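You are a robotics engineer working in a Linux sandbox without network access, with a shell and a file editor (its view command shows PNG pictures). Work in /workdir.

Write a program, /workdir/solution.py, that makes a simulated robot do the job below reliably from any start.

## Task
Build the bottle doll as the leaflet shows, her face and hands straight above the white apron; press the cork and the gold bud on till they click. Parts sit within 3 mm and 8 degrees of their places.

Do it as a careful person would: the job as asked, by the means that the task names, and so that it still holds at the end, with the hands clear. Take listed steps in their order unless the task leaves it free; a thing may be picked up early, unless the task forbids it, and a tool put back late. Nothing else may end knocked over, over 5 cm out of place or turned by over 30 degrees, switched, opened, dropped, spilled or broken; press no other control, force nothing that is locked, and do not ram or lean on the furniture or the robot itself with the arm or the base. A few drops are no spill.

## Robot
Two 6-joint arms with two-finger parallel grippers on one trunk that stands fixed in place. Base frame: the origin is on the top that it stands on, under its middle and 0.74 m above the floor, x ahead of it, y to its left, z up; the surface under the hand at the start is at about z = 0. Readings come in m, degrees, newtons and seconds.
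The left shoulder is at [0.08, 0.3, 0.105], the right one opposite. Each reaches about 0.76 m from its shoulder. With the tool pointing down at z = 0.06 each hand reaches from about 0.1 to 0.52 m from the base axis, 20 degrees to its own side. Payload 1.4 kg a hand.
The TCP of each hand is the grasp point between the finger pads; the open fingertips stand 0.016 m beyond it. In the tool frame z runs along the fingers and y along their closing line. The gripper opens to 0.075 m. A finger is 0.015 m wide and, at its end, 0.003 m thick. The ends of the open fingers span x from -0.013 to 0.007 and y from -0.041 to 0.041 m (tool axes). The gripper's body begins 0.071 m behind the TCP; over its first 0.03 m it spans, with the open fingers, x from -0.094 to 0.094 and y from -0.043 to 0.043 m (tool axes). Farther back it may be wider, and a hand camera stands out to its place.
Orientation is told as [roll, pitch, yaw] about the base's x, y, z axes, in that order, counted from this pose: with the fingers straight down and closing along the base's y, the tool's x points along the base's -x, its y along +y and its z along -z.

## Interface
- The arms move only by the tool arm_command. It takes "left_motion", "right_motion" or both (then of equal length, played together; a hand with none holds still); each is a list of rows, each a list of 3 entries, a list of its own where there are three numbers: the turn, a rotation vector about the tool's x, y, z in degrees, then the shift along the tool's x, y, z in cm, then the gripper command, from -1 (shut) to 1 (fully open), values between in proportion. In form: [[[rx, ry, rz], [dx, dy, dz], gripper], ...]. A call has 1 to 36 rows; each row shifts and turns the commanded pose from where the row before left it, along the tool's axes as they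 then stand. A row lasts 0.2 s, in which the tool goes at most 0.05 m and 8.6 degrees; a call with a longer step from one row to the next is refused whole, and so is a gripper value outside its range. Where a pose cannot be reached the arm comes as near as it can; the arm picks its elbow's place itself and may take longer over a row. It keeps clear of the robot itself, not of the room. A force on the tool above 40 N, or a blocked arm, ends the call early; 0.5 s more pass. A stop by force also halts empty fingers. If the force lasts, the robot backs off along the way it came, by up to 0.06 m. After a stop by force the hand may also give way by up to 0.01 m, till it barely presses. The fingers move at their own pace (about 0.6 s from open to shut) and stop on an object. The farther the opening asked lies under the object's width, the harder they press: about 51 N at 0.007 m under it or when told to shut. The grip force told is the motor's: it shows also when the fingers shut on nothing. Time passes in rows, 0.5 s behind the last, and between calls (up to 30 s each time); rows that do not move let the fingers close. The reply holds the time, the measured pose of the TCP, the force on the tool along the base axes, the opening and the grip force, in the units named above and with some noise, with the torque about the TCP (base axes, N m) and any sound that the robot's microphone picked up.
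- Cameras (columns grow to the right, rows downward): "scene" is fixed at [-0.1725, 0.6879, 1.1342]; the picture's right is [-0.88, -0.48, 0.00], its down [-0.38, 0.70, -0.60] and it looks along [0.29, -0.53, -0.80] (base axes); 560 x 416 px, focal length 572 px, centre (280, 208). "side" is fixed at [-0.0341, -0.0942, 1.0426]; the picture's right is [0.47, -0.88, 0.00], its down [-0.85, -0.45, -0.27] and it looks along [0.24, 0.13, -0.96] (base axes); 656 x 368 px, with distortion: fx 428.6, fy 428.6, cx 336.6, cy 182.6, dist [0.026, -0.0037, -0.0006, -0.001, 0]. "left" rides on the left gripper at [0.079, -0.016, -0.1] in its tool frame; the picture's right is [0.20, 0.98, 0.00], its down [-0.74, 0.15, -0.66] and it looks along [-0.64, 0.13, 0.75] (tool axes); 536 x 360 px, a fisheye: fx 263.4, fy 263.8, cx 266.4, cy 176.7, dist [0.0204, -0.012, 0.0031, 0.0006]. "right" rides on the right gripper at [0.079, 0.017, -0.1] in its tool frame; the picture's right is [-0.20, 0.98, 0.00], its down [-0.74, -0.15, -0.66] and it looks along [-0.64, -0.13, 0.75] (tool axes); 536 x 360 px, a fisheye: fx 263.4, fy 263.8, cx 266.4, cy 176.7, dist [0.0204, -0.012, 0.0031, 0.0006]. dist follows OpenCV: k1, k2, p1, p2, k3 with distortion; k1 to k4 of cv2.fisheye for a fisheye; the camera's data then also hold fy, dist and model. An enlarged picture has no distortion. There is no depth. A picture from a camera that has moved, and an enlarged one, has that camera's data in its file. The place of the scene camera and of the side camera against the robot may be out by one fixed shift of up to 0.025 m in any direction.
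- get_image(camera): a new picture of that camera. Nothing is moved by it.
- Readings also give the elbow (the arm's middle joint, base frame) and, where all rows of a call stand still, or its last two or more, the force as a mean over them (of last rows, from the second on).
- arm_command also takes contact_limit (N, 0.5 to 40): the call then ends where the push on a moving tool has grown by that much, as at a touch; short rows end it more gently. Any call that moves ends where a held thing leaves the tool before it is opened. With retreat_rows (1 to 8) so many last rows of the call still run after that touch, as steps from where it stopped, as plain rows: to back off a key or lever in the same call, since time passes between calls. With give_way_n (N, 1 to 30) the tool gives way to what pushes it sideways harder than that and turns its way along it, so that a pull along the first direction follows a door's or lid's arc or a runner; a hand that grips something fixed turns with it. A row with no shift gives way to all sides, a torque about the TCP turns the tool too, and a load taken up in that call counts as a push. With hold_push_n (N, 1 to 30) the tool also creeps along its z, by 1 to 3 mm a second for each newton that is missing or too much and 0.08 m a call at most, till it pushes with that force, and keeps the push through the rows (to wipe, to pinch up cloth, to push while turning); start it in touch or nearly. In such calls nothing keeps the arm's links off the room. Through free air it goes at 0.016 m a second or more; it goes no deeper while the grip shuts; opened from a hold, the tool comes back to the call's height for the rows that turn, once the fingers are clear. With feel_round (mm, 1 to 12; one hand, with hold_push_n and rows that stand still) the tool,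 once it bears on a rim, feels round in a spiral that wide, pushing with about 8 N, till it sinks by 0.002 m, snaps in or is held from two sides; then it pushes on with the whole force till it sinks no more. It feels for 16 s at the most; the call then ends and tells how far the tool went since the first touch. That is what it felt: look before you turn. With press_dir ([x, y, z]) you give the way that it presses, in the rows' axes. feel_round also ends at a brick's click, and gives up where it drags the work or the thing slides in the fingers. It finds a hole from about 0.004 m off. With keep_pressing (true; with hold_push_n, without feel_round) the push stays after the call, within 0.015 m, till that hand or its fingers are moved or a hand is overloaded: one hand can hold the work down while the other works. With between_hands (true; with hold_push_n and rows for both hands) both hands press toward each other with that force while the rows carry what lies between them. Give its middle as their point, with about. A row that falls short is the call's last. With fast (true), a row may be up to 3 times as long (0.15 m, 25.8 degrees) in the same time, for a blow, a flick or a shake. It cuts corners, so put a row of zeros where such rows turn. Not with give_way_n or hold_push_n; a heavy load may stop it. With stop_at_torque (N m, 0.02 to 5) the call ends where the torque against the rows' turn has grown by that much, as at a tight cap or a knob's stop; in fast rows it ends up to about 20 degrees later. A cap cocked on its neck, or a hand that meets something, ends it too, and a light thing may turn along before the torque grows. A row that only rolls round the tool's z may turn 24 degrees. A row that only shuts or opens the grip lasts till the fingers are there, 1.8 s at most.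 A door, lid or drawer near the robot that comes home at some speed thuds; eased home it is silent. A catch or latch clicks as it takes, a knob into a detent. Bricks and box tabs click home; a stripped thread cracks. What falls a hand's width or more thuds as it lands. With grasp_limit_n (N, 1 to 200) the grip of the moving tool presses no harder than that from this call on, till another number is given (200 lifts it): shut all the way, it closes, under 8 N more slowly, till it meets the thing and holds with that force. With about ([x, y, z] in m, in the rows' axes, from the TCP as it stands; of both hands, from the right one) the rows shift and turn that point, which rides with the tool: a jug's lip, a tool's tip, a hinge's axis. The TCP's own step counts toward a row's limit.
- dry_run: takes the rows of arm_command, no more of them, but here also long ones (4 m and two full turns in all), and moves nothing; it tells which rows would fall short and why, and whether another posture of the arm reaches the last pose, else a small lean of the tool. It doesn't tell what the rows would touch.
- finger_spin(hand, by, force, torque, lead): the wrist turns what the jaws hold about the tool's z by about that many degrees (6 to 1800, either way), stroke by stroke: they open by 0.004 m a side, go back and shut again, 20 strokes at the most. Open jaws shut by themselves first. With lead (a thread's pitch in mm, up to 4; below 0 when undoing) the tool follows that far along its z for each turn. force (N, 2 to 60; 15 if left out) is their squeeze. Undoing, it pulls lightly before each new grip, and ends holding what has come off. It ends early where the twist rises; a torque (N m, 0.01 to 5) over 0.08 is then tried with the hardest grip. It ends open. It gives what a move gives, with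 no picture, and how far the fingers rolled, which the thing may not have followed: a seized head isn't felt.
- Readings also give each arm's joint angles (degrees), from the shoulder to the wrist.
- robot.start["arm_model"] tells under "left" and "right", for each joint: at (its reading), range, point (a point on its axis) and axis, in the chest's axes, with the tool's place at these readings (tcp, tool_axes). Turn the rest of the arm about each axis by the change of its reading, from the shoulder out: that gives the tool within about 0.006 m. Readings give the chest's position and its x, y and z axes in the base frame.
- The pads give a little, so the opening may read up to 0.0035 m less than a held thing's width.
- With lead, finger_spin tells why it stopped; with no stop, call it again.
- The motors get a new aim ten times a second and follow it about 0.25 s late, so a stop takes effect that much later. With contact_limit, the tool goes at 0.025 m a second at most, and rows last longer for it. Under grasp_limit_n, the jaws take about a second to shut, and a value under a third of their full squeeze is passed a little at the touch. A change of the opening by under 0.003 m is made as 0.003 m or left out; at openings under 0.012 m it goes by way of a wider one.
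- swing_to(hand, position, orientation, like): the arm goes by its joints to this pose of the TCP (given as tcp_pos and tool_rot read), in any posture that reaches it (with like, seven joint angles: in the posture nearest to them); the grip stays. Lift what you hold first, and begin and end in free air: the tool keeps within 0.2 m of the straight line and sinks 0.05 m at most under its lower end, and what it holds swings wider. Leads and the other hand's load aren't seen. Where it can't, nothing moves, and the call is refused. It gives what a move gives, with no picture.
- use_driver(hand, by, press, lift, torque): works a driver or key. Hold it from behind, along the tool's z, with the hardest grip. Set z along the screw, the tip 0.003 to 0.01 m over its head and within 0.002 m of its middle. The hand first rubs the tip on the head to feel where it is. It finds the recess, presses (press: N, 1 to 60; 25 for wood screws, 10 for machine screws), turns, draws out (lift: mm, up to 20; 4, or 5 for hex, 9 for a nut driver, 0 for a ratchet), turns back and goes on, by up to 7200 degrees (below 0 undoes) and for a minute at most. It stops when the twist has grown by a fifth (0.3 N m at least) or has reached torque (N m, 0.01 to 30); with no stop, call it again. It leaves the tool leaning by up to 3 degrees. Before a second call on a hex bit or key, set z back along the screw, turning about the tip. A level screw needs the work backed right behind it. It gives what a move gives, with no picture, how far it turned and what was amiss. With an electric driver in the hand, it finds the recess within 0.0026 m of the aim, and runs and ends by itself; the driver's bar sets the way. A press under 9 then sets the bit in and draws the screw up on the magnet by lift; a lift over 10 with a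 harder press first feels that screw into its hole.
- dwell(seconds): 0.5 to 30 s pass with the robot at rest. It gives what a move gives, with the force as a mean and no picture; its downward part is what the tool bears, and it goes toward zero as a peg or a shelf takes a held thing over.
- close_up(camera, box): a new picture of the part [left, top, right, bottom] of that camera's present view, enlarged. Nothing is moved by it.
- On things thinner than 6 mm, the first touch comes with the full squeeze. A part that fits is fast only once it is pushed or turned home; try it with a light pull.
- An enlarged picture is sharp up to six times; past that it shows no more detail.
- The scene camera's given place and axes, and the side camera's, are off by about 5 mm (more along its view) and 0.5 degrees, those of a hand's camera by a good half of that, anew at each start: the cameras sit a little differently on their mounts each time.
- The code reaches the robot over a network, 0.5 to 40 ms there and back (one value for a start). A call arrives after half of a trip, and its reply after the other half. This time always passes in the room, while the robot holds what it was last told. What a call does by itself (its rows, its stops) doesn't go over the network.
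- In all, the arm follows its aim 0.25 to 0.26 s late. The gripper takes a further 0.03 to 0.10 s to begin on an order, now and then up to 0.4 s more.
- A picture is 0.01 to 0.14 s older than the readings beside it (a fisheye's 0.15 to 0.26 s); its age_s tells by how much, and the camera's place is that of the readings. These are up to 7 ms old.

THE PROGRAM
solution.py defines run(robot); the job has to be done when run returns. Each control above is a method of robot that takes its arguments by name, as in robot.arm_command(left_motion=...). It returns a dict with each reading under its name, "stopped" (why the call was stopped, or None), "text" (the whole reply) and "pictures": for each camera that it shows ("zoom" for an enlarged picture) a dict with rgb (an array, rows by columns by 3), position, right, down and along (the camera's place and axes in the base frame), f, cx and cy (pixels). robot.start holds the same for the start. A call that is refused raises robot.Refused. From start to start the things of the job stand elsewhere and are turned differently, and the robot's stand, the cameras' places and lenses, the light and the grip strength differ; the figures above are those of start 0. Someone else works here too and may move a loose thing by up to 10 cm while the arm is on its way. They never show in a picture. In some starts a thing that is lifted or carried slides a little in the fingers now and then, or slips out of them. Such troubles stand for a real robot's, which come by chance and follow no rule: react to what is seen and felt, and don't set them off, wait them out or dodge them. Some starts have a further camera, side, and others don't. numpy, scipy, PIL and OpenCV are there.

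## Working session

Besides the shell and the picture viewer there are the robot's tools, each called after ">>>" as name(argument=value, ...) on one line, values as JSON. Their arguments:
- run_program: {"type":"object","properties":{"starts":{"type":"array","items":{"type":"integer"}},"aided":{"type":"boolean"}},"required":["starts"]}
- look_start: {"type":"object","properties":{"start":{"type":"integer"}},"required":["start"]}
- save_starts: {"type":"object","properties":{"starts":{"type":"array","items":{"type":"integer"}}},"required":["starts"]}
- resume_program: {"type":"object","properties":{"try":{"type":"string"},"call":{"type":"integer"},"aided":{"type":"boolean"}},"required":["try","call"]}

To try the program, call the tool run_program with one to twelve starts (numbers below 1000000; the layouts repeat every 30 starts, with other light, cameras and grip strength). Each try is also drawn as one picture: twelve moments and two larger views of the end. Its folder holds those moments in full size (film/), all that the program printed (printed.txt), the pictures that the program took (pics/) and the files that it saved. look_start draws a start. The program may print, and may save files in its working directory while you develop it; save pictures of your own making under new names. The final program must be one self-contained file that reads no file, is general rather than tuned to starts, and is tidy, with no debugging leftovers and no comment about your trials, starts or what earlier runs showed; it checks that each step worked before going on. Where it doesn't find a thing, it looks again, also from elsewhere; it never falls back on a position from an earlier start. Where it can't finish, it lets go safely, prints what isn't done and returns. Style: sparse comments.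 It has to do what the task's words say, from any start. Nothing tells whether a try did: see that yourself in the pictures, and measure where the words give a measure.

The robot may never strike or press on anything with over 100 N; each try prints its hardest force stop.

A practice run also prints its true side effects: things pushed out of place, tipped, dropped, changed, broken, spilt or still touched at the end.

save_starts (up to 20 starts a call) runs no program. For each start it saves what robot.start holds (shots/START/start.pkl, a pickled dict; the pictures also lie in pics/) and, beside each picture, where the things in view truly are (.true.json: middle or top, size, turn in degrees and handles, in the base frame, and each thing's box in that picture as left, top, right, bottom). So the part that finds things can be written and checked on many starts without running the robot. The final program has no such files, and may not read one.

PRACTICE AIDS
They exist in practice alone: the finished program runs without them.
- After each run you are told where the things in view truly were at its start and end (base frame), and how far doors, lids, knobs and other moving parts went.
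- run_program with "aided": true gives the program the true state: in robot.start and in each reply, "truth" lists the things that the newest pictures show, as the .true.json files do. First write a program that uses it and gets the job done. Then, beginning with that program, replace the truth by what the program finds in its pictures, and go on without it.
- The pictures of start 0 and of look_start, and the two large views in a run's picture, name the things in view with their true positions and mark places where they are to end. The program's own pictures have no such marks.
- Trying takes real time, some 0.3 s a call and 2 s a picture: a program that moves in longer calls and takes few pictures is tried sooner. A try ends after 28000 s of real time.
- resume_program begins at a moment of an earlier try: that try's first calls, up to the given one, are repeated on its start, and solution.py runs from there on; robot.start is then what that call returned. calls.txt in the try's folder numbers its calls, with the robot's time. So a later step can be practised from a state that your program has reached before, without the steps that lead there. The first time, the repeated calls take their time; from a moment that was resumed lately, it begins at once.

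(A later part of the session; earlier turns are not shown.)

View /tmp/head.png

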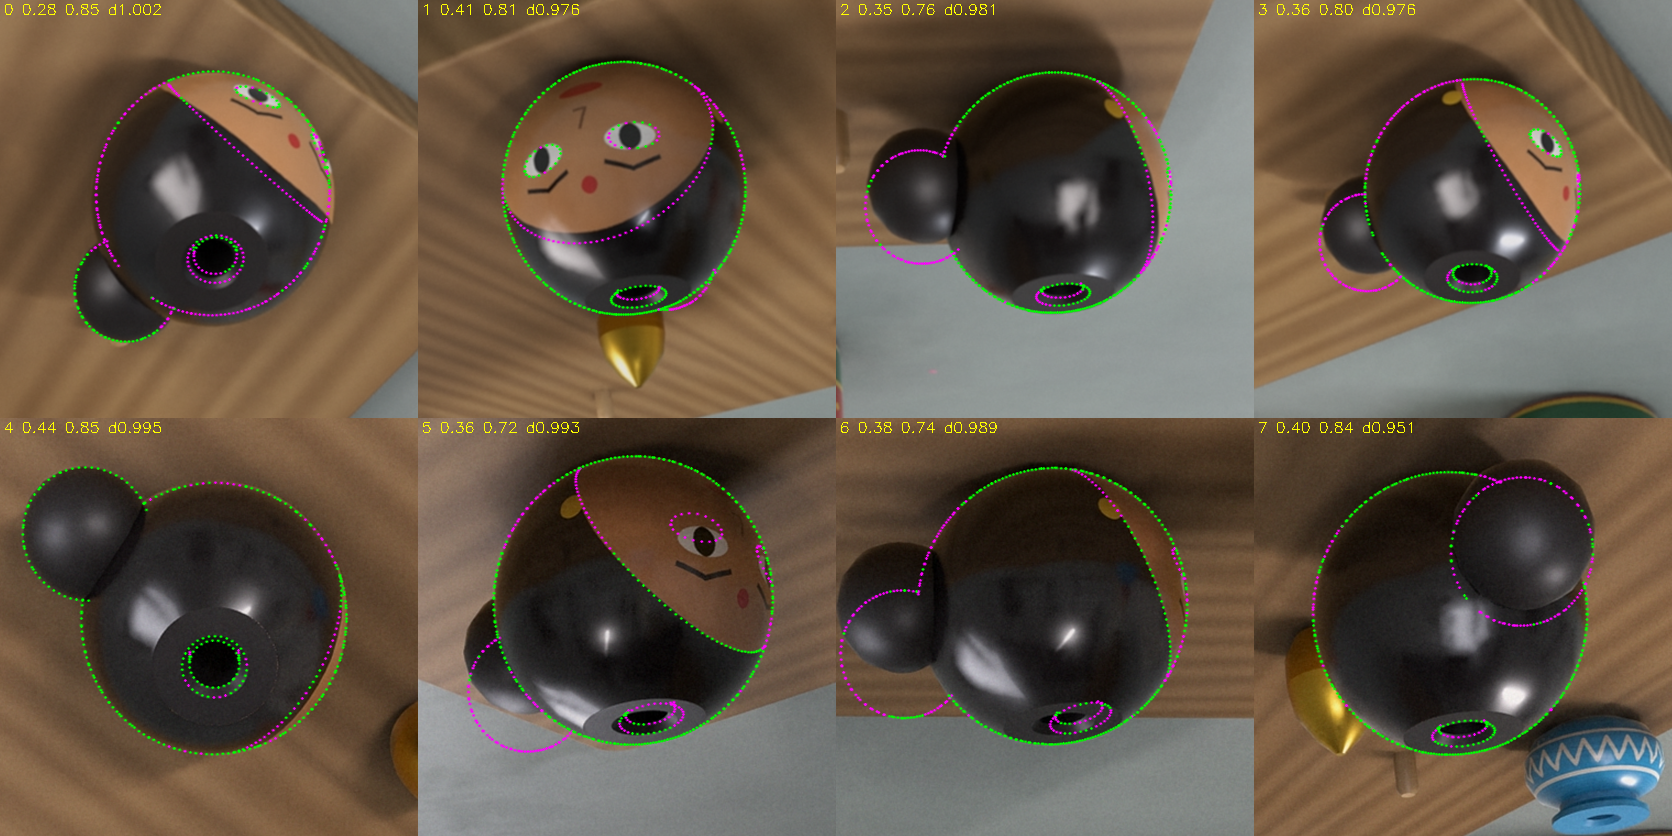

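```bash
cd /workdir; ls; ls dev src runs; wc -l src/*.py dev/*.py; cat src/a_geom.py
```

```text
dev
pics
runs
shots
solution.py
src
start0
tools
dev:
boxfit.py
e1.py
e2.py
e3.py
e4.py
exp.py
initviews.py
kin0.py
lib0.py
log0.py
models.py
views.pkl

runs:
003_start0
004_start10
005_start10
005_start12
006_start10
006_start24
006_start8
007_start14
007_start2
007_start27

src:
a_geom.py
b_shape.py
d_fit.py
  193 src/a_geom.py
  188 src/b_shape.py
  118 src/d_fit.py
   18 dev/boxfit.py
   26 dev/e1.py
   25 dev/e2.py
   42 dev/e3.py
   33 dev/e4.py
   46 dev/exp.py
   23 dev/initviews.py
   39 dev/kin0.py
    3 dev/lib0.py
   56 dev/log0.py
   92 dev/models.py
  902 total
import cv2
import numpy as np
from scipy.interpolate import CubicSpline
from scipy.spatial.transform import Rotation

# Lengths are in mm and angles in radians, except where the robot is spoken to.
DEG = np.pi / 180
EX, EY, EZ = np.eye(3)
DOWN = np.diag([-1.0, 1.0, -1.0])
SIDE = {"left": 1, "right": -1}


def rot(v):
    return Rotation.from_rotvec(np.asarray(v, float)).as_matrix()


def rotvec(R):
    return Rotation.from_matrix(R).as_rotvec()


def rotz(a):
    return rot(np.multiply.outer(a, EZ))


def unit(v):
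    v = np.asarray(v, float)
    return v / (np.linalg.norm(v, axis=-1, keepdims=True) + 1e-12)


def norm(v):
    return np.linalg.norm(v, axis=-1)


def wrap(a):
    return (a + np.pi) % (2 * np.pi) - np.pi


def pose(R=np.eye(3), p=(0, 0, 0)):
    R, p = np.asarray(R, float), np.asarray(p, float)
    T = np.zeros(np.broadcast_shapes(R.shape[:-2], p.shape[:-1]) + (4, 4))
    T[..., :3, :3], T[..., :3, 3], T[..., 3, 3] = R, p, 1
    return T


def inv(T):
    Rt = np.swapaxes(T[..., :3, :3], -1, -2)
    return pose(Rt, -np.einsum("...ij,...j->...i", Rt, T[..., :3, 3]))


def apply(T, X):
    """Points X (n, 3) moved by one pose or by a stack of poses."""
    return np.asarray(X, float) @ np.swapaxes(T[..., :3, :3], -1, -2) + T[..., None, :3, 3]


def shifted(T, d):
    return pose(T[..., :3, :3], T[..., :3, 3] + d)


def twist(v):
    return pose(rot(v[..., 3:]), v[..., :3])


def untwist(T):
    return np.concatenate([T[..., :3, 3], rotvec(T[..., :3, :3])], -1)


def swing(a, b):
    """The shortest rotation that takes direction a to direction b."""
    a, b = unit(a), unit(b)
    axis = np.cross(a, b) + 1e-9 * np.cross(a, [0.6, 0.64, 0.48])
    return rot(unit(axis) * np.arctan2(norm(np.cross(a, b)), np.sum(a * b, -1))[..., None])


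def tilt_of(T):
    return np.arccos(np.clip(T[..., 2, 2], -1, 1))


def tool_rot(heading, lean, bank=0.0):
    """Fingers down, leaning toward the heading with the camera underneath, then banked about tool x."""
    return rotz(heading) @ rot(np.multiply.outer(-lean, EY)) @ DOWN @ rot(np.multiply.outer(bank, EX))


def grid(*axes):
    return [g.ravel() for g in np.meshgrid(*axes, indexing="ij")]


def blend(A, B, s):
    w = rotvec(A[:3, :3].T @ B[:3, :3])
    return pose(A[:3, :3] @ rot(np.outer(s, w)), A[:3, 3] + np.outer(s, B[:3, 3] - A[:3, 3]))


# ---------------------------------------------------------------- arm kinematics

UPPER_ARM, FOREARM, FOREARM_BEND, WRIST = 264.0, 252.24, 13.76 * DEG, 74.0
WRIST_TO_TCP = np.array([44.0, 0.0, 166.3])
JOINT_LOW = np.array([-140, -88, 2, -88, -88, -118]) * DEG
JOINT_HIGH = np.array([140, 118, 175, 88, 88, 118]) * DEG


def forward(q, side, chain=False):
    """Tool pose at joint angles q; with chain also each joint's axis and a point on it."""
    q = np.asarray(q, float)
    a, b, c, d, e, f = np.moveaxis(q, -1, 0)
    out = np.stack([np.cos(a), np.sin(a), 0 * a], -1)
    across = np.cross(EZ, out)

    def link(angle):
        return np.sin(angle)[..., None] * out + np.cos(angle)[..., None] * EZ

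    foot = np.array([60.0, 300.0 * SIDE[side], 105.1]) + 0 * out
    shoulder = foot + 20 * out
    elbow = shoulder + UPPER_ARM * link(b)
    knuckle = elbow + FOREARM * link(b + c - FOREARM_BEND)
    wrist = knuckle + WRIST * link(b + c + d)
    z = np.cos(e)[..., None] * link(b + c + d) + np.sin(e)[..., None] * across
    x0 = link(b + c + d + np.pi / 2)
    x = np.cos(f)[..., None] * x0 + np.sin(f)[..., None] * np.cross(z, x0)
    R = np.stack([x, np.cross(z, x), z], -1)
    T = pose(R, wrist + R @ WRIST_TO_TCP)
    if not chain:
        return T
    axes = np.stack([EZ + 0 * out, across, across, across, -x0, z], -2)
    return T, axes, np.stack([foot, shoulder, elbow, knuckle, wrist, wrist], -2)


def inverse(T, side):
    """Joint angles for tool poses, and how far each posture is from the nearest joint limit."""
    x, z = T[..., :3, 0], T[..., :3, 2]
    w = T[..., :3, 3] - T[..., :3, :3] @ WRIST_TO_TCP - [60.0, 300.0 * SIDE[side], 105.1]
    a = np.arctan2(w[..., 1], w[..., 0])
    out = np.stack([np.cos(a), np.sin(a), 0 * a], -1)
    pitch = np.arctan2(np.sum(z * out, -1), z[..., 2]) % (2 * np.pi)
    r = np.hypot(w[..., 0], w[..., 1]) - 20 - WRIST * np.sin(pitch)
    h = w[..., 2] - WRIST * np.cos(pitch)
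    cos = (r * r + h * h - UPPER_ARM ** 2 - FOREARM ** 2) / (2 * UPPER_ARM * FOREARM)
    bend = np.arccos(np.clip(cos, -1, 1))
    b = np.arctan2(r, h) - np.arctan2(FOREARM * np.sin(bend), UPPER_ARM + FOREARM * np.cos(bend))
    c = bend + FOREARM_BEND
    e = np.arcsin(np.clip(np.sum(z * np.cross(EZ, out), -1), -1, 1))
    x0 = np.cos(pitch)[..., None] * out - np.sin(pitch)[..., None] * EZ
    f = np.arctan2(np.sum(x * np.cross(z, x0), -1), np.sum(x * x0, -1))
    q = np.stack([a, b, c, pitch - b - c, e, f], -1)
    slack = np.minimum(q - JOINT_LOW, JOINT_HIGH - q).min(-1)
    return q, np.minimum(np.minimum(slack, bend - 20 * DEG), 0.5 * (76 * DEG - np.abs(e)))


def read_pose(reply, side):
    R = Rotation.from_euler("xyz", reply[side + "_tool_rot"], degrees=True).as_matrix() @ DOWN
    return pose(R, 1000 * np.array(reply[side + "_tcp_pos"]))


# ---------------------------------------------------------------- cameras

class Picture:
    """One picture with its lens; told is the camera pose that came with it."""

    def __init__(self, data, camera):
        self.camera, self.rgb, self.gain = camera, data["rgb"], np.ones(3, np.float32)
        self.f = np.array([data["f"], data.get("fy", data["f"])], float)
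        self.c = np.array([data["cx"], data["cy"]], float) - 0.5
        self.model, self.k = data.get("model"), data.get("dist")
        self.size = np.array(self.rgb.shape[1::-1])
        u, _, vt = np.linalg.svd(np.c_[data["right"], data["down"], data["along"]])
        self.told = pose(u @ vt, 1000 * np.array(data["position"]))

    def project(self, X):
        z, k = X[..., 2:], self.k
        if self.model == "fisheye":
            r = norm(X[..., :2])[..., None] + 1e-9
            t = np.minimum(np.arctan2(r, z), 1.6)
            s = t * (1 + k[0] * t ** 2 + k[1] * t ** 4 + k[2] * t ** 6 + k[3] * t ** 8) / r
            return X[..., :2] * s * self.f + self.c
        xy = X[..., :2] / np.maximum(z, 1e-3)
        if k is not None:
            r2 = np.minimum(np.sum(xy * xy, -1, keepdims=True), 2)
            xy = xy * (1 + k[0] * r2 + k[1] * r2 ** 2)
        return xy * self.f + self.c

    def rays(self, uv):
        xy = (np.asarray(uv, float) - self.c) / self.f
        d, k = norm(xy)[..., None] + 1e-9, self.k
        t = d
        if self.model == "fisheye":
            for _ in range(6):
                t = d / (1 + k[0] * t ** 2 + k[1] * t ** 4 + k[2] * t ** 6 + k[3] * t ** 8)
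            return np.concatenate([xy / d * np.sin(t), np.cos(t)], -1)
        if k is not None:
            for _ in range(6):
                t = d / (1 + k[0] * t ** 2 + k[1] * t ** 4)
        return unit(np.concatenate([xy / d * t, np.ones_like(t)], -1))

    def holds(self, uv, border=0):
        return ((uv >= border) & (uv <= self.size - 1 - border)).all(-1)
```

```bash
cd /workdir; cat src/b_shape.py; cat src/d_fit.py
```

```text
# ---------------------------------------------------------------- shapes

COLOURS = {
    "skin": (190, 128, 84), "wood": (158, 114, 74), "stem": (200, 158, 104), "red": (178, 42, 40),
    "green": (48, 112, 68), "yellow": (205, 190, 80), "white": (205, 198, 192), "black": (42, 38, 38),
    "pink": (205, 112, 158), "orange": (190, 92, 44), "blue": (62, 142, 190), "gold": (150, 104, 22),
}
COLOUR_NAMES = list(COLOURS) + ["any"]
ANY = len(COLOURS)


def colour(name):
    return COLOUR_NAMES.index(name)


def curved(points, paint, n=14):
    """Profile entries along a smooth curve through points, leaving the last point out."""
    P = np.array(points, float)
    s = np.r_[0, np.cumsum(norm(np.diff(P, axis=0)))]
    return [(r, z, paint) for r, z in CubicSpline(s, P)(np.linspace(0, s[-1], n + 1)[:-1])]


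def banded(profile, *bands):
    """Repaints the rising stretches of a profile between the heights (low, high, paint)."""
    for low, high, paint in bands:
        out = []
        for (r, z, c), (r2, z2, _) in zip(profile, profile[1:] + profile[:1]):
            inside = z2 > z and low <= z < high
            out.append((r, z, paint if inside else c))
            for cut, after in ((low, paint), (high, c)):
                if z < cut < z2:
                    out.append((r + (r2 - r) * (cut - z) / (z2 - z), cut, after))
        profile = out
    return profile


def bore(radius, top, paint, chamfer=1.0):
    return [(radius + chamfer, top, paint), (radius, top - chamfer, paint), (radius, chamfer, paint),
            (radius + chamfer, 0, paint)]


def ball(centre, radius, paint):
    a = np.linspace(-np.pi / 2, np.pi / 2, int(radius) + 10)
    return [(radius * np.cos(t), radius * np.sin(t), paint) for t in a], pose(p=centre)


def rod(a, b, radius, paint):
    d = np.subtract(b, a)
    return [(0, 0, paint), (radius, 0, paint), (radius, norm(d), paint), (0, norm(d), paint)], pose(swing(EZ, d), a)


class Shape:
    """Bodies of revolution, each a closed (radius, height, paint) profile with its pose."""

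    def __init__(self, lathes, step=1.0, voxel=0.5, paint=None, lines=()):
        self.lathes = [l if isinstance(l, tuple) else (l, pose()) for l in lathes]
        self.voxel = voxel
        verts, links, creases, count = [], [], list(lines), 0
        for profile, T in self.lathes:
            v, l, c = self._mesh(profile, T, step)
            verts.append(v), links.append(l + count), creases.extend(c)
            count += len(v)
        verts, self.links, creases = np.vstack(verts), np.vstack(links), np.vstack(creases or [np.zeros((0, 17))])
        self.V, self.N, self.paint = verts[:, :3], verts[:, 3:6], verts[:, 6].astype(int)
        if paint:
            self.paint = paint(self.V, self.N, self.paint)
        self.low, high = self.V.min(0) - 6, self.V.max(0) + 6
        self.middle = (self.low + high) / 2
        self.radius = norm(self.V - self.middle).max()
        self._bake(high)
        bare = self.distance(self.V) > -0.6 * voxel - 0.2
        self.links = self.links[bare[self.links].all(1)]
        self.creases = creases[self.distance(creases[:, :3]) > -0.6 * voxel - 0.2]
        weight = verts[:, 7] * bare
        self.skin = np.searchsorted(np.cumsum(weight), (np.arange(1500) * 0.618034 % 1) * weight.sum())

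    @staticmethod
    def _mesh(profile, T, step):
        P = np.array([p[:2] for p in profile], float)
        paints = [colour(p[2]) for p in profile]
        along = np.roll(P, -1, 0) - P
        length, along = norm(along), unit(along)
        normal = along[:, ::-1] * [1, -1]
        n = max(28, int(2 * np.pi * P[:, 0].max() / step))
        phi = np.arange(n) * 2 * np.pi / n
        e = np.stack([np.cos(phi), np.sin(phi), 0 * phi], -1) @ T[:3, :3].T

        def ring(v):
            return v[0] * e + v[1] * T[:3, 2]

        def vertex_normal(i, j):
            j %= len(P)
            return unit(normal[i] + normal[j]) if along[i] @ along[j] > 0.85 else normal[i]

        verts, links, creases = [], [], []
        for i, p in enumerate(P):
            if p[0] > 0.2 and (along[i] @ along[i - 1] <= 0.85 or paints[i] != paints[i - 1]):
                if ANY not in (paints[i], paints[i - 1]):
                    keep = slice(None, None, max(1, int(n * step / (2 * np.pi * p[0]))))
                    creases.append(np.c_[ring(p) + T[:3, 3], np.cross(T[:3, 2], e), ring(vertex_normal(i, i - 1)),
                                         ring(vertex_normal(i - 1, i)), ring(along[i]),
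                                         np.tile([paints[i], paints[i - 1]], (n, 1))][keep])
            if p[0] + P[(i + 1) % len(P), 0] < 0.2:
                continue
            m = int(length[i] / step) + 1
            n0, n1 = vertex_normal(i, i - 1), vertex_normal(i, i + 1)
            for k in range(m + 1):
                x, here = p + along[i] * length[i] * k / m, len(verts) * n + np.arange(n)
                area = x[0] / n * length[i] / (m + 1)
                verts.append(np.c_[ring(x) + T[:3, 3], ring(unit(n0 + (n1 - n0) * k / m)), np.tile([paints[i], area], (n, 1))])
                if k:
                    links += [np.c_[here, np.roll(here, 1)], np.c_[here, here - n]]
        return np.vstack(verts), np.vstack(links), creases

    def _bake(self, high):
        axes = [np.arange(a, b, self.voxel, dtype=np.float32) for a, b in zip(self.low, high)]
        X = np.stack(np.meshgrid(*axes, indexing="ij"), -1)
        self.field = np.full(X.shape[:3], 1e3, np.float32)
        for profile, T in self.lathes:
            P = np.array([p[:2] for p in profile], float)
            origin = np.array([-P[:, 0].max(), P[:, 1].min()]) - 8
            size = ((P.max(0) + 8 - origin) * 10).astype(int)
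            inside = np.zeros(size[::-1], np.uint8)
            for half in (P, P * [-1, 1]):
                cv2.fillPoly(inside, [np.round((half - origin) * 10).astype(np.int32)], 1)
            flat = (cv2.distanceTransform(1 - inside, cv2.DIST_L2, 5) - cv2.distanceTransform(inside, cv2.DIST_L2, 5)) / 10
            x = (X - T[:3, 3].astype(np.float32)) @ T[:3, :3].astype(np.float32)
            u, v = (np.hypot(x[..., 0], x[..., 1]) - origin[0]) * 10, (x[..., 2] - origin[1]) * 10
            i, j = np.clip(u + 0.5, 0, size[0] - 1).astype(int), np.clip(v + 0.5, 0, size[1] - 1).astype(int)
            self.field = np.minimum(self.field, flat[j, i] + np.maximum(np.hypot(u - i, v - j) - 1, 0) / 10)

    def distance(self, X):
        u = (X - self.low) / self.voxel
        i = np.clip(u + 0.5, 0, np.array(self.field.shape) - 1).astype(int)
        beyond = np.maximum(np.abs(u - i).max(-1) - 0.5, 0) * self.voxel
        return self.field[i[..., 0], i[..., 1], i[..., 2]] + beyond

    def blocks(self, eye, X, slack=-0.5):
        """Which sight lines from the eye to the points X pass through the shape (all in its frame)."""
        d = unit(eye - X)
        mid = np.sum((self.middle - X) * d, -1)
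        chord = self.radius ** 2 - norm(X + mid[:, None] * d - self.middle) ** 2
        half = np.sqrt(np.maximum(chord, 0))
        start, end = np.maximum(mid - half, 1.0), np.minimum(mid + half, norm(eye - X))
        hit, i = np.zeros(len(X), bool), np.flatnonzero(end > start)
        s = start[i, None] + (end - start)[i, None] * np.linspace(0, 1, 22 + int(self.radius / 2)) ** 1.3
        hit[i] = (self.distance(X[i, None] + s[..., None] * d[i, None]) < slack).any(1)
        return hit

    def outline(self, eye, most=400):
        """Edges seen from the eye: points, outward directions, inner and outer paints."""
        g = np.einsum("ij,ij->i", self.N, self.V - eye)
        i, j = self.links[(g[self.links[:, 0]] < 0) != (g[self.links[:, 1]] < 0)].T
        s = (g[i] / (g[i] - g[j]))[:, None]
        limb = (self.V[i] + s * (self.V[j] - self.V[i]), unit(self.N[i] + s * (self.N[j] - self.N[i])),
                self.paint[i], np.full(len(i), ANY))
        X, m, inner, outer = (np.concatenate(pair) for pair in zip(limb, facing_creases(self.creases, eye)))
        keep = np.argsort(np.arange(len(X)) * 0.618034 % 1)[:most]
        keep = keep[~self.blocks(eye, X[keep])]
        return X[keep], m[keep], inner[keep], outer[keep]

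    def facing(self, eye, most=400):
        """Surface points seen from the eye, with their paints."""
        i = self.skin[:most]
        i = i[np.sum(self.N[i] * unit(eye - self.V[i]), -1) > 0.25]
        i = i[~self.blocks(eye, self.V[i])]
        return self.V[i], self.paint[i]


def facing_creases(creases, eye):
    """Creases are rows of point, tangent, both faces' normals, the way into the first face, both paints."""
    X, tangent, na, nb, into = (creases[:, k:k + 3] for k in range(0, 15, 3))
    ray = unit(X - eye)
    a, b = np.sum(na * ray, -1) < -0.08, np.sum(nb * ray, -1) < -0.08
    pa, pb = creases[:, 15].astype(int), creases[:, 16].astype(int)
    m = unit(np.cross(ray, tangent))
    into_b = np.cross(nb, tangent) * -np.sign(np.sum(np.cross(na, tangent) * into, -1))[:, None]
    m *= -np.sign(np.sum(m * np.where(a[:, None], into, into_b), -1))[:, None]
    seen = (a | b) & (np.abs(np.sum(ray * tangent, -1)) < 0.97)
    return X[seen], m[seen], np.where(a, pa, pb)[seen], np.where(a & b, pb, ANY)[seen]


def painted_line(X, normal, left, right):
    """Crease rows for a paint border through the points X."""
    tangent = unit(np.gradient(X, axis=0))
    return np.c_[X, tangent, normal, normal, np.cross(normal, tangent), np.tile([colour(left), colour(right)], (len(X), 1))]


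# ---------------------------------------------------------------- fitting shapes to pictures

def features(rgb):
    rgb = np.asarray(rgb, np.float32)
    r, g, b = np.moveaxis(rgb, -1, 0)
    level = rgb.mean(-1) + 14
    return np.stack([np.log(level), (r - g) / level, (0.5 * (r + g) - b) / level], -1)


PAINT_FEATURES = features(list(COLOURS.values()) + [(99, 99, 99)])
PAINT_SPREAD = np.array([[0.75, 0.2, 0.24]] * ANY + [[99, 99, 99]], np.float32)
PAINT_SPREAD[colour("white")] = 0.55, 0.13, 0.16
PAINT_SPREAD[colour("black")] = 0.6, 0.25, 0.28
CONTRAST = np.array([0.7, 1.0, 1.0], np.float32)


def likeness(F, paint):
    d = (F - PAINT_FEATURES[paint]) / PAINT_SPREAD[paint]
    return np.exp(-0.5 * np.sum(d * d, -1))


def sample(pic, uv, blur):
    """Colours at uv, after a Gaussian blur of about that many pixels."""
    level = int(np.clip(np.round(np.log2(max(blur, 0.1) / 0.7)), 0, 4))
    cache = pic.__dict__.setdefault("blurred", {})
    if level not in cache:
        cache[level] = cv2.GaussianBlur(pic.rgb.astype(np.float32) * pic.gain, (0, 0), 0.7 * 2 ** level)
    uv = np.clip(uv, -9999, 9999).astype(np.float32)
    return cv2.remap(cache[level], uv[..., 0], uv[..., 1], cv2.INTER_LINEAR, borderMode=cv2.BORDER_REPLICATE)


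def in_view(pic, X, covers, border=3):
    """Which camera-frame points are in the picture and not behind any of the covers (shape, pose)."""
    seen = pic.holds(pic.project(X), border) & (X[:, 2] > 10)
    for shape, T in covers:
        back = inv(T)
        i = np.flatnonzero(seen)
        seen[i] = ~shape.blocks(back[:3, 3], apply(back, X[i]), 0.8)
    return seen


def edge_candidates(pic, X, m, inner, outer, reach):
    """Offsets along m at which the picture shows an edge like the expected one, and their weights."""
    here = pic.project(X)
    per_mm = pic.project(X + 0.1 * m) * 10 - here * 10
    scale = norm(per_mm)
    step = np.maximum(reach / 10, 0.7 / scale)
    k = np.arange(-13, 14)
    uv = here[:, None] + per_mm[:, None] * (step[:, None] * k)[..., None]
    rgb = sample(pic, uv, 0.5 * np.median(step * scale))
    F = features(rgb)
    slope = norm(rgb[:, 2:] - rgb[:, :-2])
    before, peak, after = slope[:, 1:-3], slope[:, 2:-2], slope[:, 3:-1]
    shift = np.clip(0.5 * (before - after) / np.minimum(before + after - 2 * peak, -1e-3), -0.5, 0.5)
    contrast = norm((F[:, 5:-1] - F[:, 1:-5]) * CONTRAST)
    inside = np.maximum(likeness(F[:, 1:-5], inner[:, None]), likeness(F[:, :-6], inner[:, None]))
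    known = (outer != ANY)[:, None]
    beyond = np.where(known, np.maximum(likeness(F[:, 5:-1], outer[:, None]), likeness(F[:, 6:], outer[:, None])), 1)
    weight = contrast ** 2 / (contrast ** 2 + 0.12 ** 2) * (0.08 + 0.92 * np.sqrt(inside)) * (0.08 + 0.92 * np.sqrt(beyond))
    wrong_way = (inner != outer)[:, None] & (inner != ANY)[:, None]
    wrong_way = wrong_way & (likeness(F[:, 5:-1], inner[:, None]) > 1.5 * inside + 0.05)
    weight *= (peak >= before) & (peak > after) & pic.holds(uv[:, 3:-3], 2)
    return (k[3:-3] + shift) * step[:, None], weight * np.where(wrong_way, 0.3, 1), 1 / scale


class Fit:
    """A pose T in the camera frame; the picture asks for a twist d about it with root @ d = rest."""

    def __init__(self, T, root=None, rest=None, score=0.0, count=0):
        self.T, self.root, self.rest, self.score, self.count = T, root, rest, score, count


def refine(shape, pic, T, reaches, covers=(), prior=None, most=400):
    """Pulls the shape's edges onto the picture's. prior is a pose with the root of its information."""
    fit = Fit(T)
    for reach in reaches:
        X, m, inner, outer = shape.outline(inv(T)[:3, 3], most)
        seen = in_view(pic, apply(T, X), covers)
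        if seen.sum() < 12:
            return Fit(T)
        X, m, inner, outer = X[seen], m[seen], inner[seen], outer[seen]
        offset, weight, pixel = edge_candidates(pic, apply(T, X), m @ T[:3, :3].T, inner, outer, reach)
        J, rows = np.c_[m, np.cross(X, m)], np.arange(len(X))
        floor = 0.06 + 0.5 * pixel + 0.002 * shape.radius
        H0, g0 = np.diag([1e-3] * 3 + [4.0] * 3), np.zeros(6)
        if prior is not None:
            H0, g0 = H0 + prior[1].T @ prior[1], prior[1].T @ prior[1] @ untwist(inv(T) @ prior[0])
        d = np.zeros(6)
        for width in reach * np.array([0.7, 0.5, 0.35, 0.25, 0.18, 0.12]):
            sigma = np.maximum(width, floor)
            miss = offset - (J @ d)[:, None]
            match = weight * np.exp(-0.5 * (miss / sigma[:, None]) ** 2)
            best = match.argmax(1)
            match = match[rows, best]
            w = match / (match + 0.15) / sigma ** 2 * min(1, 120 / len(X))
            H, g = (J.T * w) @ J, (J.T * w) @ offset[rows, best]
            d = np.linalg.solve(H + H0, g + g0)
        T = T @ twist(d)
        values, vectors = np.linalg.eigh(H)
        root = (vectors * np.sqrt(np.maximum(values, 1e-9))).T
        rest = vectors.T @ (g - H @ d) / np.sqrt(np.maximum(values, 1e-9))
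        worth = np.where(inner == outer, 0.35, 1)
        fit = Fit(T, root, rest, float(match @ worth / worth.sum()), len(X))
        fit.points = X, m, offset[rows, best] - J @ d, match
    return fit


def paint_score(shape, pic, T, covers=(), most=500):
    """How well the picture's colours agree with the shape's paints at pose T."""
    X, paint = shape.facing(inv(T)[:3, 3], most)
    X = apply(T, X)
    seen = in_view(pic, X, covers) & (paint != ANY)
    if seen.sum() < 8:
        return 0.0
    F = features(sample(pic, pic.project(X[seen])[None], 1.4))[0]
    return float(np.sqrt(likeness(F, paint[seen])).mean())
```

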